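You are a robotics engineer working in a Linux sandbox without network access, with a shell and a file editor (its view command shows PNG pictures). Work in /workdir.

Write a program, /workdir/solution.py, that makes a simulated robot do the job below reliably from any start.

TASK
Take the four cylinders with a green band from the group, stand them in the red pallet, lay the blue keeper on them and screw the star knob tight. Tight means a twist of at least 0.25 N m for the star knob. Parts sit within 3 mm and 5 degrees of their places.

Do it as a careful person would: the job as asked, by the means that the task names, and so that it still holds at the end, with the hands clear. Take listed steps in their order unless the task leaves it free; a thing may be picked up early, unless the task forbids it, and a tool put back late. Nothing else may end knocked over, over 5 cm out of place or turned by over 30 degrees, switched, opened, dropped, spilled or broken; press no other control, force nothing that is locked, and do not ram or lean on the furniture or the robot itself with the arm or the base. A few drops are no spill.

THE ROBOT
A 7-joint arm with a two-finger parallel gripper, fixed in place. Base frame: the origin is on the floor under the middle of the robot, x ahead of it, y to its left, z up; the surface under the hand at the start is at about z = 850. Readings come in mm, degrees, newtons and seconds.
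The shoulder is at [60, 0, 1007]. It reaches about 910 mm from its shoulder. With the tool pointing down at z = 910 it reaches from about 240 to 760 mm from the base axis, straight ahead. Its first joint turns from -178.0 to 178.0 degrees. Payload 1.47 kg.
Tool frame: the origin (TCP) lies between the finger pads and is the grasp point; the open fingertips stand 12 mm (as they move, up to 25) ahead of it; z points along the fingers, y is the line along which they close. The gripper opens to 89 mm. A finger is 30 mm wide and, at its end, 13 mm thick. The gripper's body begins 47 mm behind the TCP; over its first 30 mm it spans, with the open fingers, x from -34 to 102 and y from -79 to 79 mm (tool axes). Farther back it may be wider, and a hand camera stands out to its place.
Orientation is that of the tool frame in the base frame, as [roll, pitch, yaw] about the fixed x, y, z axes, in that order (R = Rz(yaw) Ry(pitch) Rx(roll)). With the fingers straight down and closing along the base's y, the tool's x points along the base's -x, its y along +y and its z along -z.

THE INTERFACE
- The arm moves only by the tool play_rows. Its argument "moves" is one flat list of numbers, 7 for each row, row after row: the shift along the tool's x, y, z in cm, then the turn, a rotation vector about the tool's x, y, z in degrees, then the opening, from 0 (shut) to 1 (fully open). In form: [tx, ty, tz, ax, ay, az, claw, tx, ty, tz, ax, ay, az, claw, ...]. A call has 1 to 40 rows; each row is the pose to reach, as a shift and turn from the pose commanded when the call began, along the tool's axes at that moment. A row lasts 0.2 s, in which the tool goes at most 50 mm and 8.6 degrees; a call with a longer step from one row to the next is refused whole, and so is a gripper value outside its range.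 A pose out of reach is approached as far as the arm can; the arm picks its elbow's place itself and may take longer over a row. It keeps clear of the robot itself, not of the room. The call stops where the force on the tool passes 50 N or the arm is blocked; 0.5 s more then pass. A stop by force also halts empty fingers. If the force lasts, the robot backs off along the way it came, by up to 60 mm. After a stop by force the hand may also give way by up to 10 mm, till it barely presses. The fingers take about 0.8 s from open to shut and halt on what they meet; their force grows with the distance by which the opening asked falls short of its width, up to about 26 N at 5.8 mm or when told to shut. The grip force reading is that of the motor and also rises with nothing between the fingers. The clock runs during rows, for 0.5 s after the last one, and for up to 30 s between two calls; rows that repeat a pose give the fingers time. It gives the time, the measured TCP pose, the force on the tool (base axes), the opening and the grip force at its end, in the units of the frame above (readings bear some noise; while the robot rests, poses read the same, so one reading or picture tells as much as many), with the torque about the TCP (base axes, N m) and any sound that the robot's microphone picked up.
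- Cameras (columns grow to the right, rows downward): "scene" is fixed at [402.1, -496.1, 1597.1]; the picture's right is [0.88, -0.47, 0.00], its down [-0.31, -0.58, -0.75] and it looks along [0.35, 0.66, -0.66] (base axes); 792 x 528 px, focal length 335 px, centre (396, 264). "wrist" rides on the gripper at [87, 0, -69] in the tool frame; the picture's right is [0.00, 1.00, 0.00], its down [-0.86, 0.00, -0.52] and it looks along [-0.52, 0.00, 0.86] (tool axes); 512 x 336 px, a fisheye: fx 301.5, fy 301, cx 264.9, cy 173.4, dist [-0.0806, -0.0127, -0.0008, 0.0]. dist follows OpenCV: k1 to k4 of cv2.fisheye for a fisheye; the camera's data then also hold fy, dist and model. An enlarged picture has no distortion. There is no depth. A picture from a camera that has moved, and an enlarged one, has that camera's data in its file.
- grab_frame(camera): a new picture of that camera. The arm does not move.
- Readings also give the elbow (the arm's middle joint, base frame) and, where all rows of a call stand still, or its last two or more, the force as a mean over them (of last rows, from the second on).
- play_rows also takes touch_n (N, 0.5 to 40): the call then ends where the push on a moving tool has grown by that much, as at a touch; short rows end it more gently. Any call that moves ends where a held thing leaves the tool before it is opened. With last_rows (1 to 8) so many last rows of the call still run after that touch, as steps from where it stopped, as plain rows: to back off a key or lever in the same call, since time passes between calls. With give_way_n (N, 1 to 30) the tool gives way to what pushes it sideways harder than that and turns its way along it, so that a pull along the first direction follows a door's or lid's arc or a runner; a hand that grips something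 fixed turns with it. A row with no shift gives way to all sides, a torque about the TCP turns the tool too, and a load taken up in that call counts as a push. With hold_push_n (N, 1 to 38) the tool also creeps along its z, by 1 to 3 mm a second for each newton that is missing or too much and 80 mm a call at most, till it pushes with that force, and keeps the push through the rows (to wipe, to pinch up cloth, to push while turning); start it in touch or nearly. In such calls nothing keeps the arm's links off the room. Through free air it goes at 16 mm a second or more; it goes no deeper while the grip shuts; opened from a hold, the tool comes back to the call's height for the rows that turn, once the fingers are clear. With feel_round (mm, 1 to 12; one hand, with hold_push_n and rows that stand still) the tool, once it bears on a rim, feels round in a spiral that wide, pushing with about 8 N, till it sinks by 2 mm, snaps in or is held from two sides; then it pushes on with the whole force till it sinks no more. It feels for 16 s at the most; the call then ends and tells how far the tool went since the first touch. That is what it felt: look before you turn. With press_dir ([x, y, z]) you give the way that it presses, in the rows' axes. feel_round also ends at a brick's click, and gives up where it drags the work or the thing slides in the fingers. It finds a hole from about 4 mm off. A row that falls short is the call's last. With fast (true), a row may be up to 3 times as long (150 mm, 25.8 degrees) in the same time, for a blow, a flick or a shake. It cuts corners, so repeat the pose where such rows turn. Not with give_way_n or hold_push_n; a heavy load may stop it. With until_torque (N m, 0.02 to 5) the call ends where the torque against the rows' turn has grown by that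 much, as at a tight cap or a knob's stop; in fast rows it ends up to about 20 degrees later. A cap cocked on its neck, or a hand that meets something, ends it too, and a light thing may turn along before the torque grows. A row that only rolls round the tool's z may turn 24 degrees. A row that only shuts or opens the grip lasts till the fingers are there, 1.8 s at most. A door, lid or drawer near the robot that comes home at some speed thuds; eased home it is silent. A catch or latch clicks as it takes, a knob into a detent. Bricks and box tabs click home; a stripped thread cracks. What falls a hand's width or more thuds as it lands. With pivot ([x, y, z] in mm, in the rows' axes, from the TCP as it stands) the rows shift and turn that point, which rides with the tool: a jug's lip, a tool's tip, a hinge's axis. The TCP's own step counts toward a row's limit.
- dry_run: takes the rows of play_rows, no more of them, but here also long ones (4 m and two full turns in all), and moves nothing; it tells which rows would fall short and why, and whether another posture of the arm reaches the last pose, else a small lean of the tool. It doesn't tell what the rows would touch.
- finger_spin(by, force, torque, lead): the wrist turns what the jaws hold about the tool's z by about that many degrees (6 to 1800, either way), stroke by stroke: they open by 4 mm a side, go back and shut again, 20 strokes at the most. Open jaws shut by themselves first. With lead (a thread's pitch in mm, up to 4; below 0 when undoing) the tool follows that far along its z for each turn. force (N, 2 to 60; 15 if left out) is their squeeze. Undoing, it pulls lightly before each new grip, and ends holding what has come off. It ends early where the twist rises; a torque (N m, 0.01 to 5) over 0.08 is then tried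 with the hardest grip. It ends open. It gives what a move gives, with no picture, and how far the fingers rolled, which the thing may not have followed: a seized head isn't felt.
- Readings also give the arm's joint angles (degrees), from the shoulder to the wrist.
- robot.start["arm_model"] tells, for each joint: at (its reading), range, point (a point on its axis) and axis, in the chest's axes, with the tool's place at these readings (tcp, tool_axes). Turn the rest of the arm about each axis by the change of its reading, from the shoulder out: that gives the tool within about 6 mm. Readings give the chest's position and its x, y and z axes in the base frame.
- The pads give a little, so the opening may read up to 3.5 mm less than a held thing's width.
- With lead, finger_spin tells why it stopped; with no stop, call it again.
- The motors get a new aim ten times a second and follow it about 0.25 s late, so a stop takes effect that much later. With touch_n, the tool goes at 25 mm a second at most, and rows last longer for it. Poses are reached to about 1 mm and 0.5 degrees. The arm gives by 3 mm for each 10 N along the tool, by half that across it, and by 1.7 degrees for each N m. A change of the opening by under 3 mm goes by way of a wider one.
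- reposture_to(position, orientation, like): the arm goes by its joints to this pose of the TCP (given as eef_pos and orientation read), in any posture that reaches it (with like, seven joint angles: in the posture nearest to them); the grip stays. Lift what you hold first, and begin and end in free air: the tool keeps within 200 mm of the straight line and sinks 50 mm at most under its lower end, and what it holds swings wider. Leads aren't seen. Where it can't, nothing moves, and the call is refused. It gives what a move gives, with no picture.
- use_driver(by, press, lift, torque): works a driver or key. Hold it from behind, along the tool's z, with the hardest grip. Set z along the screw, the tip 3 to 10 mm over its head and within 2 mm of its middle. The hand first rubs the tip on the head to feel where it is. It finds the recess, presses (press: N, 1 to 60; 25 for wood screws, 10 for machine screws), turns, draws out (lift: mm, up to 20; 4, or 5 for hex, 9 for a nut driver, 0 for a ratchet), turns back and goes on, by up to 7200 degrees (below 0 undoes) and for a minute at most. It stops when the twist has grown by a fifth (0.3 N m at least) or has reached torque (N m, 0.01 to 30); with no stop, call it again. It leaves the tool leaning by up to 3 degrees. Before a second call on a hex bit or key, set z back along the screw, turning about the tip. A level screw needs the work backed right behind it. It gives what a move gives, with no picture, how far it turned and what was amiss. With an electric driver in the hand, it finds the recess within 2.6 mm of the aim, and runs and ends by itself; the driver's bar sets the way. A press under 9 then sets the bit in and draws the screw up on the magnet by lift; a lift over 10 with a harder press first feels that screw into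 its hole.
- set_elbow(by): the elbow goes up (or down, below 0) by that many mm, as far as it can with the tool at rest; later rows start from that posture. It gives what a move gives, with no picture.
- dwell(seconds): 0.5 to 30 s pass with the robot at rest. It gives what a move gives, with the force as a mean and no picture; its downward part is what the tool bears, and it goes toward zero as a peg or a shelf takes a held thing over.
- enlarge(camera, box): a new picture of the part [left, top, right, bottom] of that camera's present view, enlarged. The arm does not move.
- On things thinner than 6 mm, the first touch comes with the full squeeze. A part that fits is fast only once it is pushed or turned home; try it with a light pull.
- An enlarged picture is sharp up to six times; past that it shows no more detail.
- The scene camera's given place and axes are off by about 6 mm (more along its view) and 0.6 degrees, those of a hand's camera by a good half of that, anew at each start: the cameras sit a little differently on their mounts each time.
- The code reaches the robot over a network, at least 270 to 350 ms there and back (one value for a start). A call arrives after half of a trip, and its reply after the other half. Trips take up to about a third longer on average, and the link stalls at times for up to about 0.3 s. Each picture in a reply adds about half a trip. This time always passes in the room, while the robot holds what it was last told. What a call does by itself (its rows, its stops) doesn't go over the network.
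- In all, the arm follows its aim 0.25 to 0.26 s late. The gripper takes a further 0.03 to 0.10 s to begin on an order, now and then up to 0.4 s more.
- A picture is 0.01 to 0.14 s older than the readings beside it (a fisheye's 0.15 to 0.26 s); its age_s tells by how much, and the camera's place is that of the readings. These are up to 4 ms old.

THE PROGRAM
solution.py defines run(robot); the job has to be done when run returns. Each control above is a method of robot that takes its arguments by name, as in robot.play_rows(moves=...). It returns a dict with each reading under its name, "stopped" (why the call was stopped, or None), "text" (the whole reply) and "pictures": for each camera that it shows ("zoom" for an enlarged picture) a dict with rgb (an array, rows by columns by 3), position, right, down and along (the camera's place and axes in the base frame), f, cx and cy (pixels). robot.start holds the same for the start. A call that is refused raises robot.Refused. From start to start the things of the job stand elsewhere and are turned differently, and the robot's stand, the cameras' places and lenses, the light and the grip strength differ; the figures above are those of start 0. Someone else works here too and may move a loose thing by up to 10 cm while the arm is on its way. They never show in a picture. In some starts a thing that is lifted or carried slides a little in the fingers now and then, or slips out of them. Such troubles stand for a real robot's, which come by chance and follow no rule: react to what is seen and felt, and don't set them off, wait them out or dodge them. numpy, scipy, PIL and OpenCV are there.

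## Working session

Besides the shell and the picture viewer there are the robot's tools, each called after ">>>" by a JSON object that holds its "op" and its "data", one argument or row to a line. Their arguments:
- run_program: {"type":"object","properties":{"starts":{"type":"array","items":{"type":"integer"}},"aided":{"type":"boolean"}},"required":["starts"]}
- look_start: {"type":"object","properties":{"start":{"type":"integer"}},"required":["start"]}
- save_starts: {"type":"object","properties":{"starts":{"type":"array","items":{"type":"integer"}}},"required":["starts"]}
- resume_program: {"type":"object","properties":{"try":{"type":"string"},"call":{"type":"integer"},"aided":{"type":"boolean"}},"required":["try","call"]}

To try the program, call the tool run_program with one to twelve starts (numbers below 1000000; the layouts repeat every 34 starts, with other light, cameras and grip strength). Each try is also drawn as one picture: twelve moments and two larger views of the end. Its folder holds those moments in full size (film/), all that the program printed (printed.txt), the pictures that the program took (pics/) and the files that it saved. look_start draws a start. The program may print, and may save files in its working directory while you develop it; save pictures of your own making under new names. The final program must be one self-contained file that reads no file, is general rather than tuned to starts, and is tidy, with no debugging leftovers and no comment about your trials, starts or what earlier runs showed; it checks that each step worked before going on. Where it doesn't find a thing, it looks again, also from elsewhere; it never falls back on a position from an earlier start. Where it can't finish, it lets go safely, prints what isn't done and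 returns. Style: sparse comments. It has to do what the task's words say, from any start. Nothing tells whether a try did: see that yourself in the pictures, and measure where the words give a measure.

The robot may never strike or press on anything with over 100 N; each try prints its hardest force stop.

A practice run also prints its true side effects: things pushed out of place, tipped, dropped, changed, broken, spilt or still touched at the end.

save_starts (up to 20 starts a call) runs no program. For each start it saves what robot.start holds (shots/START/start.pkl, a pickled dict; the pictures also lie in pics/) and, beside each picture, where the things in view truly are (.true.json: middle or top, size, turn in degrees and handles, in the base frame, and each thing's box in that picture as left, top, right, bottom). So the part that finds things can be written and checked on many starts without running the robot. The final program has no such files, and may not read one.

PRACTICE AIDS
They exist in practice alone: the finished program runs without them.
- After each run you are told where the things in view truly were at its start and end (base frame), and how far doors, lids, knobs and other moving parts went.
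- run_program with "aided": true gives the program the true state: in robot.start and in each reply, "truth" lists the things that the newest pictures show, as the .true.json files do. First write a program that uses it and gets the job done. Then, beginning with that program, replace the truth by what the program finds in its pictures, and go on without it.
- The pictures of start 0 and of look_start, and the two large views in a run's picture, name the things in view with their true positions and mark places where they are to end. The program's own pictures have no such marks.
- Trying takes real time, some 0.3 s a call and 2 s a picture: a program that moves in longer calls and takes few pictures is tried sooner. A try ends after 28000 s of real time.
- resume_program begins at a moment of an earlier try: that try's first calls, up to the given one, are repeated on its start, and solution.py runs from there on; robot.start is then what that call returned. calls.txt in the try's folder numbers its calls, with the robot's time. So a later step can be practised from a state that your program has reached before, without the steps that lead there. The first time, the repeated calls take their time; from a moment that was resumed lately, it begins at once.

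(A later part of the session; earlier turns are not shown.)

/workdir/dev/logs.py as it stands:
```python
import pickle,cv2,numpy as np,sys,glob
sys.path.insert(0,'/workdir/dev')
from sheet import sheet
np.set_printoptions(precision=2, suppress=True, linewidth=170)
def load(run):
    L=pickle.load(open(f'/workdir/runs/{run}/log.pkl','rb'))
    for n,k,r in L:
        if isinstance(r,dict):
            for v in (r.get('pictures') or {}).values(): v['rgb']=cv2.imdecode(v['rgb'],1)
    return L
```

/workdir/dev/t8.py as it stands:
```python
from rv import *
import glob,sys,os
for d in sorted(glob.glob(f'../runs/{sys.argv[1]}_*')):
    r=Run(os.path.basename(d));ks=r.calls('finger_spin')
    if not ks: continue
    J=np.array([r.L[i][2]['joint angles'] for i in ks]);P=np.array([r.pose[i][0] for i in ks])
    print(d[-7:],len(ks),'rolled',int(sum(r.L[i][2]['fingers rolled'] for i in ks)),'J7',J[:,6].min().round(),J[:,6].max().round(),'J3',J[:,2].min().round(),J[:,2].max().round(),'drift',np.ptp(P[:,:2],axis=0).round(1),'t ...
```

```bash
cd /workdir && cat src/b_vision.py
```

```text
# ---------------------------------------------------------------- pictures

class View:
    """A wrist picture with the tool's pose; mount is the camera's place and turn on the tool."""

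    def __init__(self, picture, p, R, mount):
        self.picture, self.p, self.R, self.mount = picture, p, R, mount
        self.rgb = np.float32(picture["rgb"])
        if picture.get("dist") is not None:
            v, u = np.indices(self.rgb.shape[:2])
            side, below = abs(u - picture["cx"]), v - picture["cy"]
            fingers = (below > 40) & (side > 105 - 0.2 * below) & (side < 110 + 0.9 * below)
            self.rgb[fingers | (np.hypot(side, below) > 262)] = np.nan

    @property
    def eye(self):
        return self.p + self.R @ self.mount[:3]

    def project(self, points):
        c = self.picture
        axes = np.array([c["right"], c["down"], c["along"]]) @ turn(self.R @ self.mount[3:]).T
        x, y, z = np.moveaxis((points - self.eye) @ axes.T, -1, 0)
        if c.get("dist") is None:
            scale = 1 / np.maximum(z, 1e-3)
        else:
            r = np.hypot(x, y) + 1e-9
            angle = np.arctan2(r, z)
            scale = angle * np.polyval([*c["dist"][::-1], 1], np.minimum(angle, 1.2) ** 2) / r
        return c["cx"] + c["f"] * x * scale - 0.5, c["cy"] + c.get("fy", c["f"]) * y * scale - 0.5

    def sample(self, points):
        u, v = np.float32(self.project(points))
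        return cv2.remap(self.rgb, u, v, cv2.INTER_LINEAR, borderValue=(np.nan,) * 3)


def tint(rgb, colour):
    """Rises by about 1 on entering a patch of that colour."""
    r, g, b = np.moveaxis(rgb, -1, 0)
    total = r + g + b + 25
    if colour == "dark":
        return -np.log(total) / 0.45
    excess, scale = {"red": (r - g, 0.14), "green": (g - np.maximum(r, b), 0.1),
                     "blue": (b - r - 0.13 * total, 0.16), "brass": (np.minimum(r, g) - b, 0.12)}[colour]
    return np.clip(excess / total / scale, 0, 1.5)


def find_edges(view, edge, colour, reach):
    """Searches across a model edge; gives the directions, how far off it lies, found, and in view."""
    points, along, outward = edge
    rays = points - view.eye
    across = unit(np.cross(along, rays))
    across *= np.sign((across * outward).sum(1))[:, None]
    step = max(0.7 * norm(rays).mean() / view.picture["f"], reach / 12, 0.15)
    count = int(reach / step) + 7
    offsets = np.arange(-count, count + 1) * step
    rgb = view.sample(points[:, None] + offsets[:, None] * across[:, None])
    in_view = np.isfinite(rgb).all((1, 2))
    rgb = np.nan_to_num(rgb)
    inside = tint(rgb, colour)
    inside = (inside[:, 1:] + inside[:, :-1]) / 2
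    drop = inside[:, :-5] - inside[:, 5:]
    best = (np.minimum(drop, 1.3) * (1 - 0.3 * abs(offsets[3:-3]) / offsets[-1]))[:, 2:-2].argmax(1) + 2
    rows, near = np.arange(len(points)), best[:, None] + np.arange(-2, 8)
    weights = norm(np.diff(rgb, axis=1))[rows[:, None], near] ** 2 + 1e-6
    off = (weights * (offsets[near] + step / 2)).sum(1) / weights.sum(1)
    return across, off, in_view & (drop[rows, best] > 0.6), in_view


# An edge is an array of three rows: its points, their tangents and their outward directions.

def circle(radius, count=36, centre=(0, 0)):
    angle = np.linspace(0, 2 * np.pi, count + 1)
    return np.c_[centre[0] + radius * np.cos(angle), centre[1] + radius * np.sin(angle), 0 * angle]


def fourfold(quarter):
    return np.vstack([quarter @ turn(Z * 90 * i).T for i in range(4)] + [quarter[:1]])


def rim(polygon, z):
    along = unit(np.diff(polygon, axis=0))
    return np.array([(polygon[1:] + polygon[:-1]) / 2 + z * Z, along, np.cross(along, Z)])


def facing(edge, eye):
    return (unit(eye - edge[0]) * edge[2]).sum(1)


def prism(polygon, z0, z1, eye):
    """The two ends' share of an upright prism's silhouette."""
    edge = rim(polygon, 0)
    upper = (facing(edge, eye) > 0) != (eye[2] > (z0 + z1) / 2)
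    edge[0, :, 2] = np.where(upper, z1, z0)
    edge[2, :, 2] = np.where(upper, 1, -1)
    return edge


def flanks(radius, z0, z1, eye, count=4):
    """The two straight lines of a drum's silhouette."""
    half = np.arccos(radius / max(norm(eye[:2]), radius))
    angle = np.arctan2(eye[1], eye[0]) + np.repeat([-half, half], count)
    outward = np.c_[np.cos(angle), np.sin(angle), 0 * angle]
    heights = np.tile(np.linspace(z0, z1, count + 2)[1:-1], 2)
    return np.array([radius * outward + heights[:, None] * Z, 0 * outward + Z, outward])


def drum(radius, z0, z1):
    rings = np.vstack([circle(r, 8 + int(r / 2)) for r in np.arange(radius, 0, -20)])
    return np.vstack([rings + z * Z for z in np.linspace(z0, z1, 2 + int((z1 - z0) / 25))])


# ---------------------------------------------------------------- parts

class Part:
    """A thing with a pose (t, R), found by fitting its edges to pictures.

    A loose part is WIDTH wide where it is gripped, HOLD up its axis and DEPTH ahead of the TCP.
    Held within SLANT of the tool's axis, it goes into its place by ENTRY, with no more than PUSH;
    the hand needs LIFT above that.
    """
    ENOUGH = 0.5

    def __init__(self, t, R=np.eye(3)):
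        self.t, self.R, self.support = np.array(t, float), R, np.zeros(1)

    @property
    def seen(self):
        return np.median(self.support) > self.ENOUGH

    def shows_in(self, views):
        """Whether the views show the part at this very pose."""
        fit = self.fitted(views, (3, 3, 5, 1.5, 1.5, 3))
        return fit.support.sum() > 0.3 and norm(fit.t - self.t) < 6 and norm(swing(fit.R[:, 2], self.R[:, 2])) < 4

    def solids(self):
        return [points @ self.R.T + self.t for points in self.SOLIDS]

    def fitted(self, views, spread, reaches=(8, 5, 3, 2, 1.5), axes=np.eye(3), mount_spread=(1e-3,) * 6):
        """A copy moved onto the edges in the views; its support is the share matched in each.

        The spreads tell how far the pose (along and about axes) and the camera's mount may
        change. Every view may also be shifted a little, as the arm's readings are noisy.
        """
        part = type(self)(self.t, self.R)
        noise = [(0.002 * norm(v.eye - self.t) if len(views) > 1 else 1e-3) for v in views]
        prior = np.r_[spread, mount_spread, np.repeat(noise, 3)] ** -2.0
        state = np.zeros(len(prior))
        for reach in reaches:
            slopes, errors, owners, in_view = [np.zeros((0, len(state)))], [[]], [], np.zeros(len(views))
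            for i, view in enumerate(views):
                own = slice(12 + 3 * i, 15 + 3 * i)
                for colour, edge in self.edges(part.R.T @ (view.eye - part.t)):
                    if not edge.size:
                        continue
                    edge = edge @ part.R.T
                    edge[0] += part.t - state[own]
                    across, off, found, visible = find_edges(view, edge, colour, reach)
                    slope = np.zeros((len(off), len(state)))
                    slope[:, :12] = np.c_[
                        across @ axes, np.radians(np.cross(edge[0] - part.t, across)) @ axes,
                        -across @ view.R, np.radians(np.cross(across, edge[0] - view.eye)) @ view.R]
                    slope[:, own] = -across
                    slopes.append(slope[found])
                    errors.append(off[found])
                    owners += [i] * found.sum()
                    in_view[i] += visible.sum()
            slopes, errors, change = np.vstack(slopes), np.concatenate(errors), 0 * state
            for width in (1, 0.5, 0.25, 0.15, 0.15):
                weights = (0.3 * reach * (1 + ((errors - slopes @ change) / (width * reach)) ** 2)) ** -2
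                change = np.linalg.solve(slopes.T @ (slopes * weights[:, None]) + np.diag(prior),
                                         slopes.T @ (weights * errors) - prior * state)
            state += change
            part.t, part.R = part.t + axes @ change[:3], turn(axes @ change[3:6]) @ part.R
            views[0].mount += change[6:12]
        matched = np.bincount(np.int64(owners), abs(errors - slopes @ change) < 0.8, len(views))
        part.support = matched / np.maximum(in_view, 30)
        return part


class Pallet(Part):
    """Origin: the middle of its underside."""
    NAME, SIZE, ENOUGH = "pallet", 150, 0.33
    TOP, FLOOR, STUD = 27.0, 12.0, 172.0
    SPREAD = (9, 9, 0.1, 0.01, 0.01, 9)
    OUTLINE = fourfold(np.array([[x, -89.8, 0] for x in np.linspace(-89.8, 89.8, 15)[:-1]]))
    POCKETS = fourfold(np.array([[45.0, 45.0, 0]]))[:4]
    SOLIDS = [np.vstack([OUTLINE, OUTLINE + TOP * Z]), drum(8, 0, STUD)]

    def edges(self, eye):
        sides = rim(self.OUTLINE, self.TOP)
        holes = np.hstack([rim(circle(24.55, 24, pocket), self.TOP) for pocket in self.POCKETS])
        return [("red", sides[:, facing(sides, eye) < 0]), ("dark", holes[:, facing(holes, eye) > 0.15])]

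    @classmethod
    def rests(cls, place):
        for places in ([place], place + circle(22, 6)[1:]):
            yield [cls(at(p, TABLE), turn(Z * yaw)) for p in places for yaw in range(0, 90, 15)], cls.SPREAD


class Zone(Part):
    """The room in which a pallet may stand once it has been moved."""
    SOLIDS = [drum(230, 0, Pallet.STUD)]


class Tube(Part):
    """Any of the cylinders. Origin: its middle; both ends are alike."""
    RADIUS, HALF = 23.5, 59.0
    SOLIDS = [drum(RADIUS, -HALF, HALF)]

    def edges(self, eye):
        dark = [flanks(self.RADIUS, -self.HALF, self.HALF, eye, 6)]
        if abs(eye[2]) > self.HALF + 0.4 * norm(eye[:2]):
            end = rim(circle(23.3, 20), np.sign(eye[2]) * 57.7)
            dark.append(end[:, facing(end, eye) < 0])
            if norm(eye[:2]) > 0.25 * abs(eye[2]):
                dark.append(rim(circle(17.8, 20), np.sign(eye[2]) * 58))
        return [("dark", np.hstack(dark))]


class Band(Part):
    """The green band round a tube's middle."""
    HALF = 12.55

    def edges(self, eye):
        borders = np.hstack([rim(circle(Tube.RADIUS, 56), z) for z in (-self.HALF, self.HALF)])
        # At a grazing angle the band mirrors the table.
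        borders = borders[:, ((unit(at(eye, 0)) * borders[2]).sum(1) > 0.55) & (facing(borders, eye) > 0.2)]
        borders[2] = borders[0] * Z / self.HALF
        return [("green", borders)]


class Cylinder(Tube):
    NAME, SIZE = "banded cylinder", 95
    WIDTH, HOLD, DEPTH = 47, 28.0, 3.0
    SLANT, ENTRY, PUSH, LIFT = 17, 15.0, 12, 65

    def edges(self, eye):
        return Band(self.t).edges(eye) + super().edges(eye)

    def shows_in(self, views):
        return Band(self.t, self.R).shows_in(views)

    @classmethod
    def rests(cls, place):
        yield [cls(at(place, TABLE + cls.HALF))], (12, 12, 3, 1, 1, 0.01)
        yield [cls(at(place, TABLE + cls.RADIUS), turn(Z * yaw) @ turn(Y * 90))
               for yaw in range(0, 180, 20)], (12, 12, 6, 4, 4, 15)


class Keeper(Part):
    """Origin: under its middle, level with the ends of its spigots."""
    NAME, SIZE = "keeper", 115
    WIDTH, HOLD, DEPTH = 32, 32.0, 13.0
    SLANT, ENTRY, PUSH, LIFT = 36, 54.0, 8, 65
    SEAT, PLATE, TOP = 118.0, 19.0, 40.0
    ARM = np.vstack([[[x, -20.9, 0] for x in np.linspace(20.9, 63.1, 7)[:-1]],
                     circle(20.9, 24)[:13] @ turn(-Z * 90).T + 63.1 * X,
                     [[x, 20.9, 0] for x in np.linspace(63.1, 20.9, 7)[1:-1]]])
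    OUTLINE = fourfold(ARM @ turn(Z * 45).T)
    SOLIDS = [drum(84, 0, PLATE), drum(16, 0, TOP)]

    def edges(self, eye):
        return [("blue", prism(self.OUTLINE, 13, self.PLATE, eye))]

    @classmethod
    def rests(cls, place):
        yield [cls(at(place, TABLE + 3), turn(Z * yaw)) for yaw in range(0, 90, 15)], (9, 9, 5, 4, 4, 9)


class Knob(Part):
    """Origin: the mouth of its bore; a lobe points along x."""
    NAME, SIZE = "star knob", 55
    WIDTH, HOLD, DEPTH = 42, 23.5, 13.5
    SLANT, ENTRY, PUSH, LIFT = 2, 7.0, 3, 35
    BOSS, UNDER, UPPER, TOP = 9.9, 17.6, 29.1, 30.5
    OUTLINE = circle(1, 72) * (18.9 + 2.43 * np.cos(np.linspace(0, 12 * np.pi, 73)))[:, None]
    SOLIDS = [drum(21, UNDER, TOP), drum(BOSS, 0, UNDER)]

    def edges(self, eye):
        star = prism(self.OUTLINE, self.UNDER, self.UPPER, eye)
        boss = np.hstack([prism(circle(self.BOSS, 24), 0, self.UNDER, eye), flanks(self.BOSS, 0, self.UNDER, eye)])
        points = boss[0]
        crossing = points + (eye - points) * ((self.UNDER - points[:, 2]) / (eye[2] - points[:, 2]))[:, None]
        boss = boss[:, (points[:, 2] < self.UNDER - 1) & (norm(crossing[:, :2]) > 21.4)]
        dot = rim(circle(5.9, 24), self.TOP)
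        return [("dark", np.hstack([star, boss])), ("brass", dot[:, unit(eye - dot[0])[:, 2] > 0.3])]

    @classmethod
    def rests(cls, place):
        def resting(R):
            low = (np.vstack(cls.SOLIDS) @ R.T)[:, 2].min()
            return cls(at(place - R[:, 2] * 20, TABLE + 1 - low), R)
        for tilt in (0, 180):
            yield [resting(turn(Z * yaw) @ turn(X * tilt)) for yaw in (0, 20, 40)], (6, 6, 4, 4, 4, 15)
        for tilt in (60, 90):
            yield [resting(turn(Z * yaw) @ turn(X * tilt)) for yaw in range(0, 360, 30)], (6, 6, 3, 12, 12, 15)
```

```bash
cd /workdir && cat src/b_world.py; cat dev/wrap.py; cat dev/tr.sh; ls; ls runs 2>/dev/null | tail -20
```

```text
# ---------------------------------------------------------------- maps of the table

CELL = 2.5
GRID = np.moveaxis(np.mgrid[-400:1000:CELL, -850:950:CELL, 0:1][..., 0], 0, -1)
RADII = apart(GRID, SHOULDER)
MARGINS = (3, 7, 12, 20)


def cells(points):
    index = np.rint((points[..., :2] - GRID[0, 0, :2]) / CELL).astype(np.int32)
    return np.clip(index, 0, np.array(RADII.shape, np.int32) - 1)


def lookup(layer, points):
    index = cells(points)
    return layer[index[..., 0], index[..., 1]]


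def footprint(points):
    return cv2.fillConvexPoly(np.zeros(RADII.shape, np.uint8), cv2.convexHull(cells(points))[..., ::-1], 1)


def disc(outer, inner=-1.0):
    count = int(outer / CELL)
    r = CELL * np.hypot(*np.mgrid[-count:count + 1, -count:count + 1])
    return np.uint8((r > inner) & (r <= outer))


def blurred(layer, outer, inner=-1.0):
    kernel = disc(outer, inner)
    return cv2.filter2D(np.float32(layer), -1, kernel / kernel.sum())


def peaks(score, least, spacing=35):
    """The places of a map's maxima, best first."""
    found = (score > least) & (score == cv2.dilate(score, disc(spacing / 2)))
    places = []
    for p in GRID[found][np.argsort(-score[found])]:
        if all(apart(p, other) > spacing for other in places):
            places.append(p)
    return places


class Survey:
    """What several pictures from above show when they are laid onto level planes."""

    def __init__(self, views):
        foot, low, middle, high = (np.array([v.sample(GRID + (TABLE + z) * Z) for v in views])
                                   for z in (6, 24, 56, 112))
        white = np.array([np.nanpercentile(plane[RADII < 800], 85, axis=0) for plane in low])[:, None, None]

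        def mean(layers, weights=1.0):
            return np.nansum(layers * weights, 0) / ((np.isfinite(layers) * weights).sum(0) + 1e-3)

        def patch(planes, colour, inside, around):
            layer = mean(tint(planes, colour))
            return blurred(layer, inside) - blurred(layer, 1.3 * around, around)

        def darkness(planes):
            return np.clip((0.52 - (planes / white)[..., ::2].max(-1)) / 0.22, 0, 1)

        warm = np.fmin.reduce((foot / white) @ (X - Z)) > 0.055
        self.clutter = np.uint8(blurred(warm, 30) > 0.35)
        self.bare = cv2.medianBlur(np.uint8(np.fmax.reduce((foot / white).min(-1)) > 0.72), 5) * (1 - self.clutter)
        table = footprint(GRID[cv2.erode(self.bare, disc(20)) > 0]) * (abs(RADII - 550) < 330)

        # The tubes mirror the table when seen from steeply above, so slanting views count most.
        slant = np.array([np.clip(apart(GRID, v.eye) / 200, 0.2, 1) ** 4 for v in views])
        solid = np.min([darkness(planes) for planes in (foot, middle, high)], axis=0)
        tubes = [Tube(at(p, TABLE + Tube.HALF)).fitted(views, (6, 6, 0.5, 0.1, 0.1, 0.01), (9, 5, 3, 2))
                 for p in peaks(blurred(mean(solid, slant), 20) * table, 0.25)]
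        self.tubes = [tube for tube in tubes if np.sort(tube.support)[-2:].sum() > 0.38]

        dark = np.nan_to_num(np.fmin.reduce(darkness(low)), nan=0.5)
        knobs = blurred(dark, 17, 8) - blurred(dark, 31, 25) + 3 * patch(low, "brass", 7, 15)
        knobs *= table * (blurred(self.clutter, 35) < 0.5)
        self.places = {Pallet: peaks(patch(low, "red", 90, 130) * table, 0.3, 90),
                       Cylinder: peaks(patch(middle, "green", 24, 45) * table, 0.03, 45),
                       Keeper: peaks(patch(low, "blue", 50, 90) * table, 0.3, 90),
                       Knob: [p for p in peaks(knobs, 0.3) if all(apart(p, t.t) > 35 for t in self.tubes)]}


def box(xs, ys, zs, spacing=12):
    axes = [np.linspace(a, b, 2 + int(abs(b - a) / spacing)) for a, b in (xs, ys, zs)]
    return np.array([p for p in product(*axes) if any(v in (a[0], a[-1]) for v, a in zip(p, axes))])


def gripper(opening):
    """Points on the hand, in the tool frame."""
    inner, tip = opening / 2, np.interp(opening, [30, 47, 89], [23.5, 21, 12])
    finger = np.vstack([box((-15, 15), (inner, inner + 14), (-15, tip)),
                        box((-17, 17), (inner, inner + 28), (-47, -15))])
    return np.vstack([finger, finger * (1, -1, 1), box((-34, 34), (-79, 79), (-85, -47)),
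                      box((34, 105), (-30, 30), (-95, -48)), box((-42, 42), (-45, 45), (-230, -85), 30)])


class Ground:
    """The heights of all that stands on the table, widened by each of the MARGINS."""

    def __init__(self, solids, clutter):
        top = np.float32(TABLE + 150 * clutter)
        for points in solids:
            top = np.maximum(top, footprint(points) * np.float32(points[:, 2].max()))
        wide = [cv2.dilate(top, disc(margin)) for margin in MARGINS]
        self.layers = np.dstack([w + (w > TABLE) * margin / 2 for w, margin in zip(wide, MARGINS)])

    def is_bare(self, points):
        return lookup(self.layers, points)[..., 0] <= TABLE

    def shortfall(self, ps, Rs, cloud):
        """How far each pose has to rise for the cloud to clear everything, for each margin."""
        points = ps[:, None] + cloud @ Rs.transpose(0, 2, 1)
        return (lookup(self.layers, points) - points[..., 2:]).max(1)

    def cost(self, ps, Rs, cloud, lift):
        """Of working at each pose, coming from lift above it."""
        room = (self.shortfall(ps, Rs, cloud) < 0).sum(1)
        twist = abs(twist_of(ps, Rs)) / MAX_TWIST
        reach = np.minimum(slack(ps, Rs), slack(ps + lift * Z, Rs))
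        cost = np.array([np.inf, 14, 6, 2, 0])[room] + twist ** 4 + np.clip(20 - reach, 0, 20) / 8
        return np.where((twist < 1) & (reach > 4), cost, np.inf)

    def route(self, p0, R0, p1, R1, cloud, low):
        """A way above everything; a low one keeps a load close over the table."""
        best = np.inf, None, None
        for bulge in sorted(product((0, -9, 9, -18, 18), (0, -60, 60, -130, 130, -210)), key=lambda b: norm(b)):
            ps, Rs = arc(p0, R0, p1, R1, bulge)
            rises = self.shortfall(ps, Rs, cloud) + (26 if low else 12)
            along = np.r_[0, np.cumsum(apart(ps[1:], ps[:-1]))]
            for rise, penalty in zip(rises.T, (900, 400, 120, 0)):
                z = ps[:, 2] + (rise if low else np.maximum(rise, 0))
                z = (z - 1.5 * np.maximum(abs(along[:, None] - along) - 15, 0)).max(1)
                way = np.c_[ps[:, :2], z]
                cost = penalty + along[-1] + abs(np.diff(np.r_[p0[2], z, p1[2]])).sum() + low * 3 * z.mean()
                if cost < best[0] and slack(way, Rs).min() > 2 and heading(way).max() < 110:
                    best = cost, way, Rs
        if best[1] is None:
            raise Setback("there is no free way within reach")
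        return best[1:]


# ---- development wrapper
import pickle as _pk, time as _tm, traceback as _tb
np.set_printoptions(precision=2, suppress=True, linewidth=170)
_LOG = []
_run = run
class _Rec:
    def __init__(s, r):
        s._r = r; s.start = r.start; s.Refused = r.Refused; _LOG.append(('start', {}, s._pack(r.start)))
    def _pack(s, r):
        r = dict(r)
        if r.get('pictures'):
            r['pictures'] = {k: {**v, 'rgb': cv2.imencode('.png', np.asarray(v['rgb']))[1]} for k, v in r['pictures'].items()}
        return r
    def __getattr__(s, name):
        def f(**kw):
            try: r = getattr(s._r, name)(**kw)
            except s.Refused as e:
                _LOG.append((name, kw, str(e))); raise
            _LOG.append((name, kw, s._pack(r)))
            return r
        return f
import sys as _sys
_TR = []; _N = {'Band': 'banded cylinder', 'Pallet': 'transfer pallet', 'Cylinder': 'banded cylinder', 'Keeper': 'keeper cross', 'Knob': 'star knob'}
_UP = {'Band': 0, 'Pallet': 86, 'Cylinder': 0, 'Keeper': 20, 'Knob': 15.2}; _PER = {'Band': 1e-9, 'Pallet': 90, 'Cylinder': 1e-9, 'Keeper': 90, 'Knob': 60}
def _t(*a): _TR.append(f'#{len(_LOG) - 1} ' + ' '.join(map(str, a)))
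def _desc(p):
    k = type(p).__name__; c = p.t + p.R[:, 2] * _UP[k]; s = f'{k} {p.t.round(1)} tilt {tilt_of(p.R):.1f} sup {p.support.round(2)}'
    T = [t for e in _LOG[-3:] if isinstance(e[2], dict) for t in e[2].get('truth') or [] if t['name'] == _N[k]][::-1]
    if T:
        t = min(T, key=lambda t: norm(c - t['centre']) // 15); s += f" err {(c - t['centre']).round(1)} yaw {wrap(yaw_of(p.R) - t['yaw'], _PER[k]):.1f} ttilt {t['tilt']}"
    return s
def _hook(cls, name, show):
    f = cls.__dict__[name]; st = isinstance(f, staticmethod); g = f.__func__ if st else f
    def h(*a, **k):
        who = _sys._getframe(1).f_code.co_name; r = g(*a, **k); m = show(r, who, *a, **k)
        if m: _t(name, m)
        return r
    setattr(cls, name, staticmethod(h) if st else h)
if 'Job' in globals():
    _hook(Part, 'fitted', lambda r, who, *a, **k: None if who in ('identify', '<listcomp>', '__init__') or who == '<genexpr>' and r.support.max() < .5 or who == 'examine' and r.support[0] < .3 or who == 'shows_in' and r.support.max() < .35 else who + ' ' + _desc(r))
    _hook(Job, 'identify', lambda r, who, *a: _desc(r))
    _hook(Job, 'calibrate', lambda r, who, s, *a: f'{s.arm.mount.round(2)}')
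    _hook(Job, 'take_on', lambda r, who, s, *a: f'{s.held.t.round(1)} axis {turn_of(turn(swing(-Z, s.held.R[:, 2]))).round(1)} open {s.arm.opening}')
    _hook(Job, 'choose_grasp', lambda r, who, s, *a: f'{r[0].round(0)} r {apart(r[0], SHOULDER):.0f} twist {twist_of(r[0], r[1]):.0f} lean {tilt_of(r[1] @ DOWN):.0f}')
    _hook(Ground, 'route', lambda r, who, s, *a, **k: f'to {r[0][-1].round(0)} z {r[0][:, 2].min():.0f}..{r[0][:, 2].max():.0f} len {apart(r[0][1:], r[0][:-1]).sum():.0f} twist {twist_of(r[0][-1], r[1][-1]):.0f}' if k['low'] else None)
    _hook(Arm, 'call', lambda r, who, s, c, **k: f"{c} t={r['time_s']:.0f} p={s.p.round(1)} F={r['contact_force']} T={r['ft_torque']} o={r['opening']} {(r['stopped'] or '')[:45]} {(r['fingers rolled'], r['joint angles']) if c == 'finger_spin' else ''}" if r['stopped'] or 'touch_n' in k or 'hold_push_n' in k or 'until_torque' in k or c == 'finger_spin' else None)
    _print = print
    def print(*a): _t('PRINT', *a); _print(*a)
def run(robot):
    try: _run(_Rec(robot))
    except Exception: print(_tb.format_exc()[-900:])
    finally:
        _pk.dump(_LOG, open('log.pkl', 'wb')); open('trace.txt', 'w').write('\n'.join(_TR) + '\n')
#!/bin/bash
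# run pattern
grep -E "$2" /workdir/runs/$1/trace.txt | sed -E 's/call play_rows //; s/fitted //; s/ yaw -?0.0//; s/Cylinder/Cyl/; s/ ttilt/ tt/; s/stopped in row/STOP/; s/: the force on the tool.*//; s/ +/ /g; s/\[ /[/g; s/ \]/]/g; s/, /,/g' | cut -c1-150
__pycache__
build.sh
dev
mont.py
ov.py
pics
runs
shots
solution.py
src
start0
028_start41
028_start45
028_start47
028_start54
028_start56
028_start57
028_start58
028_start59
028_start60
028_start61
028_start63
028_start64
029_start0
029_start1
029_start10
029_start11
029_start12
029_start5
029_start7
029_start8
```

```bash
cd /workdir && for r in 029_start11 029_start8 029_start1; do echo == $r; grep -n -B6 -A3 "PRINT Setback" runs/$r/trace.txt | cut -c1-190; done; python dev/t8.py 029 | tail -20
```

```text
== 029_start11
76-#252 fitted shows_in Band [222.8 293.7 923.1] tilt 0.3 sup [0.97 0.   0.94] err [-1.2 -0.3  2.1] yaw -0.0 ttilt 0
77-#252 fitted shows_in Band [347.  267.9 922.1] tilt 0.8 sup [0.97 0.   0.72] err [-1.  -0.1  1.1] yaw -0.0 ttilt 0
78-#258 identify Cylinder [294.1 566.4 910.5] tilt 0.3 sup [0.81 0.53 0.74] err [ 0.1 -0.6  1.5] yaw 0.0 ttilt 0
79-#258 fitted shows_in Band [294.  566.4 909.6] tilt 0.4 sup [0.97 0.   1.  ] err [-0.  -0.6  0.6] yaw -0.0 ttilt 0
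80-#258 choose_grasp [294. 566. 941.] r 613 twist -52 lean 0
81-#261 fitted grip Cylinder [294.1 566.4 910.5] tilt 0.3 sup [0.] err [ 0.1 -0.6  1.5] yaw 0.0 ttilt 0
82:#261 PRINT Setback: the banded cylinder is no longer where it was.
83-#285 fitted review Pallet [284.2 282.1 850.1] tilt 0.0 sup [0.63 0.9  0.66] err [-1.8  1.1  0.1] yaw -0.3 ttilt 0
84-#285 fitted shows_in Band [296.9 342.7 923.2] tilt 1.3 sup [0.82 0.   0.97] err [-3.1  0.7  2.2] yaw -0.0 ttilt 0
85-#285 fitted shows_in Band [221.7 294.4 923.8] tilt 0.2 sup [0.97 0.   0.83] err [-2.3  0.4  2.8] yaw -0.0 ttilt 0
--
127-#388 identify Knob [-89.9 841.6 870.1] tilt 107.6 sup [0.08 0.43 0.43] err [-173.8  350.     0.5] yaw 2.3 ttilt 180
128-#394 identify Knob [-46.4 279.9 871.5] tilt 105.4 sup [0.26 0.42 0.4 ] err [-110.  -190.7    2.4] yaw -26.1 ttilt 180
129-#400 identify Knob [308.5 -78.4 869.9] tilt 95.5 sup [0.   0.45 0.14] err [ 245.2 -548.6    3.5] yaw 13.1 ttilt 180
130-#406 identify Knob [ 74.2 480.8 878.1] tilt 179.4 sup [0.67 0.92 0.76] err [ 0.2 -0.4 -2.1] yaw 12.4 ttilt 180
131-#406 fitted shows_in Knob [ 74.1 480.8 878. ] tilt 179.3 sup [0.68 0.92 0.76] err [ 0.1 -0.4 -2.2] yaw 3.3 ttilt 180
132-#406 choose_grasp [ 63. 480. 887.] r 480 twist 88 lean 60
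133:#408 PRINT Setback: the arm fell short while travelling.
134-#429 fitted review Pallet [285.8 280.8 850.1] tilt 0.0 sup [0.45 0.75 0.36] err [-0.2 -0.2  0.1] yaw -0.3 ttilt 0
135-#429 fitted shows_in Keeper [285.1 280.5 969.6] tilt 0.1 sup [0.71 0.96 0.8 ] err [ 0.1 -0.5  1.6] yaw -0.2 ttilt 0
136-#435 identify Knob [-75.1 859.9 870.6] tilt 93.2 sup [0.09 0.4  0.4 ] err [-163.8  375.2    4.7] yaw -26.5 ttilt 180
== 029_start8
19-#105 calibrate [ 90.12   0.61 -70.78   0.11  -0.09  -0.1 ]
20-#111 identify Cylinder [ 83.1 434.5 872.6] tilt 89.6 sup [0.83 0.83 0.83] err [ 0.1  0.5 -0.4] yaw 0.0 ttilt 90
21-#111 fitted shows_in Band [ 82.9 434.9 872.2] tilt 89.7 sup [1. 1. 1.] err [-0.1  0.9 -0.8] yaw -0.0 ttilt 90
22-#111 choose_grasp [ 54. 427. 880.] r 427 twist 76 lean 50
23-#114 fitted grip Cylinder [ 84.4 434.7 872.3] tilt 90.3 sup [0.83] err [ 1.4  0.7 -0.7] yaw -0.0 ttilt 90
24-#118 call play_rows t=269 p=[ 54.6 427.4 932.8] F=[-0.4, -0.3, 0.3] T=[-0.04, 0.02, 0.02] o=69.2  
25:#118 PRINT Setback: the arm fell short while reaching for the banded cylinder.
26-#142 fitted review Pallet [299.  201.9 849.9] tilt 0.0 sup [0.93 1.   0.92] err [-0.   0.9 -0.1] yaw -0.1 ttilt 0
27-#148 identify Cylinder [ 82.5 435.8 870.5] tilt 89.8 sup [0.85 0.83 0.83] err [-0.5  1.8 -2.5] yaw 0.0 ttilt 90
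28-#148 fitted shows_in Band [ 82.4 435.8 870.5] tilt 89.9 sup [1. 1. 1.] err [-0.6  1.8 -2.5] yaw -0.0 ttilt 90
--
57-#236 fitted review Pallet [298.8 201.4 849.9] tilt 0.0 sup [0.79 1.   0.83] err [-0.2  0.4 -0.1] yaw -0.1 ttilt 0
58-#236 fitted shows_in Band [356.8 224.8 917.9] tilt 1.1 sup [0.97 0.   1.  ] err [-1.2  0.8 -3.1] yaw 0.0 ttilt 0
59-#242 identify Cylinder [269.3 484.1 909.6] tilt 0.4 sup [0.79 0.62 0.68] err [0.3 1.1 0.6] yaw -0.0 ttilt 0
60-#242 fitted shows_in Band [269.2 484.7 907.8] tilt 0.4 sup [1. 0. 1.] err [ 0.2  1.7 -1.2] yaw -0.0 ttilt 0
61-#242 choose_grasp [269. 484. 941.] r 527 twist -23 lean 0
62-#245 fitted grip Cylinder [270.2 485.4 909.6] tilt 0.5 sup [0.05] err [1.2 2.4 0.6] yaw -0.0 ttilt 0
63:#245 PRINT Setback: the banded cylinder is no longer where it was.
64-#269 fitted review Pallet [298.9 201.3 849.9] tilt 0.0 sup [0.79 1.   0.8 ] err [-0.1  0.3 -0.1] yaw -0.1 ttilt 0
65-#269 fitted shows_in Band [357.5 224.9 921.5] tilt 0.9 sup [0.94 0.   1.  ] err [-0.5  0.9  0.5] yaw -0.0 ttilt 0
66-#275 identify Cylinder [196.  460.8 910. ] tilt 0.2 sup [0.79 0.62 0.74] err [ 0.  -0.2  1. ] yaw 0.0 ttilt 0
== 029_start1
61-#211 call play_rows t=492 p=[199.1 616.5 940.9] F=[-0.4, 0.3, 0.5] T=[-0.01, 0.0, -0.03] o=68.9  
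62-#211 take_on [ 1.   0.3 30.7] axis [-0.3  0.1  0. ] open 68.9
63-#214 fitted examine Cylinder [197.6 617.  937.5] tilt 0.8 sup [0.91] err [-0.4  1.   1.5] yaw 0.0 ttilt 0
64-#214 take_on [ 0.5  0.5 31. ] axis [ 0.1 -0.8  0. ] open 45.7
65-#214 route to [131. 314. 999.] z 966..999 len 310 twist -83
66-#215 call play_rows t=503 p=[180.5 532.  966. ] F=[-0.3, -0.3, 0.6] T=[-0.01, -0.02, -0.03] o=49.2 stopped in row 7: the force on the tool chang 
67:#217 PRINT Setback: the banded cylinder has slid down onto the table.
68-#240 fitted review Pallet [192.4 303.1 850. ] tilt 0.0 sup [0.63 0.82 0.67] err [-0.6  0.1  0. ] yaw -0.4 ttilt 0
69-#240 fitted shows_in Band [204.3 365.2 922.3] tilt 0.5 sup [1.   0.   0.93] err [-0.7  0.2  1.3] yaw -0.0 ttilt 0
70-#240 fitted shows_in Band [254.8 291.4 922.1] tilt 0.3 sup [0.93 0.   0.86] err [-0.2  0.4  1.1] yaw 0.0 ttilt 0
--
158-#441 call play_rows t=1005 p=[-26.5 580.2 886.9] F=[-0.1, -0.2, 0.4] T=[0.01, 0.02, 0.03] o=64.1  
159-#441 take_on [ 0.6 -1.1 36.3] axis [-0.  -0.2  0. ] open 64.1
160-#444 fitted examine Knob [-25.6 581.6 876.4] tilt 0.4 sup [0.8] err [1.5 0.5 0.6] yaw 0.6 ttilt 0
161-#444 take_on [ 0.5  0.4 37.2] axis [ 0.4 -0.7  0. ] open 39.3
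162-#444 route to [ 194.  303. 1095.] z 913..1095 len 423 twist -93
163-#445 call play_rows t=1015 p=[-57.5 528.4 913.1] F=[0.6, 0.6, 1.2] T=[-0.03, 0.03, 0.01] o=0.2 stopped in row 12: the held thing left the to 
164:#445 PRINT Setback: the star knob has left the fingers.
165-#470 fitted review Pallet [192.8 302.7 850. ] tilt 0.0 sup [0.35 0.64 0.46] err [-0.2 -0.3 -0. ] yaw -0.2 ttilt 0
166-#470 fitted shows_in Keeper [192.7 303.8 968.7] tilt 0.0 sup [0.75 0.9  0.84] err [-0.4 -0.2  0.7] yaw -0.3 ttilt 0
167-#476 identify Knob [-45.4 555.4 854.3] tilt 1.1 sup [0.93 1.   1.  ] err [0.3 0.3 4.5] yaw 0.1 ttilt 0
```

```bash
cd /workdir && cat dev/rv.py dev/ed.py dev/k4.py; cat runs/02[78]*/printed.txt | sort | uniq -c | sort -rn | head -30
```

```text
from logs import *
import re,warnings,time
exec(open('/workdir/src/all.py').read())
NAMES={Pallet:'transfer pallet',Cylinder:'banded cylinder',Keeper:'keeper cross',Knob:'star knob'}
UP={Pallet:86,Cylinder:0,Keeper:20,Knob:15.2}
class Run:
    def __init__(s,name):
        s.L=load(name);s.name=name
        class Rb: start=s.L[0][2]
        a=Arm(Rb);s.pose={}
        try: s.trace=open(f'/workdir/runs/{name}/trace.txt').read()
        except OSError: s.trace=''
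        m=re.search(r'calibrate \[(.*)\]',s.trace)
        s.mount=np.array(m.group(1).split(),float) if m else a.mount
        for i,(n,k,r) in enumerate(s.L):
            if isinstance(r,dict) and 'eef_pos' in r: a.read(r)
            s.pose[i]=a.p,a.R
    def view(s,i):
        P=s.L[i][2]['pictures'];return View(P.get('zoom') or P['wrist'],*s.pose[i],s.mount.copy())
    def truth(s,i,kind=None):
        return [t for t in s.L[i][2].get('truth') or [] if kind is None or t['name']==NAMES[kind]]
    def calls(s,name): return [i for i,e in enumerate(s.L) if e[0]==name]
def true_part(kind,t): return kind(np.array(t['centre'])-UP[kind]*Z,turn(Z*t['yaw']))
def overlay(part,v,reach=2,gain=1.0,text=''):
    im=np.uint8(np.clip(np.nan_to_num(v.rgb[...,::-1])*gain,0,255)).copy()
    if part is not None:
      for col,e in part.edges(part.R.T@(v.eye-part.t)):
        if not e.size: continue
        e=e@part.R.T;e[0]+=part.t;ac,off,f,vis=find_edges(v,e,col,reach)
        for u,w,o,d in zip(*v.project(e[0]),f,off):
            if abs(u)+abs(w)<1e4: cv2.circle(im,(int(u*16),int(w*16)),26,(0,255,255) if o and abs(d)<.8 else (255,0,255) if o else (0,0,255),-1,cv2.LINE_AA,4)
    cv2.putText(im,text,(5,18),0,.55,(255,255,255),1)
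    return im
def edit(path,*pairs):
    s=open('/workdir/'+path).read()
    for a,b in zip(pairs[::2],pairs[1::2]):
        assert s.count(a)==1,(s.count(a),a)
        s=s.replace(a,b)
    open('/workdir/'+path,'w').write(s)
def between(path,a,b,new):
    s=open('/workdir/'+path).read();i=s.index(a);j=s.index(b,i) if b else len(s)
    open('/workdir/'+path,'w').write(s[:i]+new+s[j:])


# practice only: lays a part down in an awkward way first, then runs the job
_real = run
def run(robot):
    job = Job(robot); arm = job.arm
    job.withdraw(); job.survey(); views = job.review(); job.ground = job.chart(); job.calibrate(views)
    mode = int(round(job.pallet.t[0] / 5)) % 2 if MODE is None else MODE
    kind = Knob if mode else Cylinder
    for _ in range(3):
        try:
            part = job.find(kind, sorted(job.map.places[kind][:1 if mode else 4], key=lambda p: apart(p, SHOULDER)))
            job.grip(part, [part]); break
        except Setback: job.recover(); job.withdraw(); job.survey()
    arm.move(arm.aim_p + 26 * Z, step=6); job.examine()
    room = cv2.distanceTransform(job.map.bare * job.ground.is_bare(GRID), cv2.DIST_L2, 5) * CELL
    merit = np.minimum(room, 150) - 2 * np.maximum(abs(RADII - 500) - 60, 0) - 0.05 * apart(GRID, arm.p)
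    spot = GRID.reshape(-1, 3)[merit.argmax()]
    yaw = heading(spot) + np.random.default_rng(int(job.pallet.t[1])).uniform(-110, 110)
    job.travel(at(spot, arm.p[2] + 20), hand(yaw))
    R = hand(yaw, -42 if mode else -32)
    low = (job.held.solids()[0] @ R.T)[:, 2].min() if not mode else (np.vstack(job.held.solids()) @ R.T)[:, 2].min()
    arm.move(arm.aim_p, R, step=10)
    arm.move(at(spot, TABLE - low + (12 if mode else 2)), R, step=3, touch_n=4)
    arm.set_fingers(88)
    arm.move(arm.aim_p + 120 * Z, step=10)
    arm.look()
    print('laid', [(t['centre'], t['tilt']) for t in _LOG[-1][2]['truth'] if t['name'] == _N[kind.__name__] and t['tilt'] > 5])
    robot.start = {**robot.start, **arm.reply}
    _real(robot)
MODE = None
     24 Done: four cylinders and the keeper are on the pallet, and the knob is tight.
      5 Setback: the arm was stopped while carrying the banded cylinder.
      2 Setback: the banded cylinder is no longer where it was.
      2 Setback: the banded cylinder has left the fingers.
      1 Setback: the views of the pallet do not agree.
      1 Setback: the knob did not get tight (the arm was blocked (forearm on the robot's body); the commanded pose is now the measured one).
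      1 Setback: the banded cylinder does not go into its place.
      1 Setback: the arm was stopped while rising.
```

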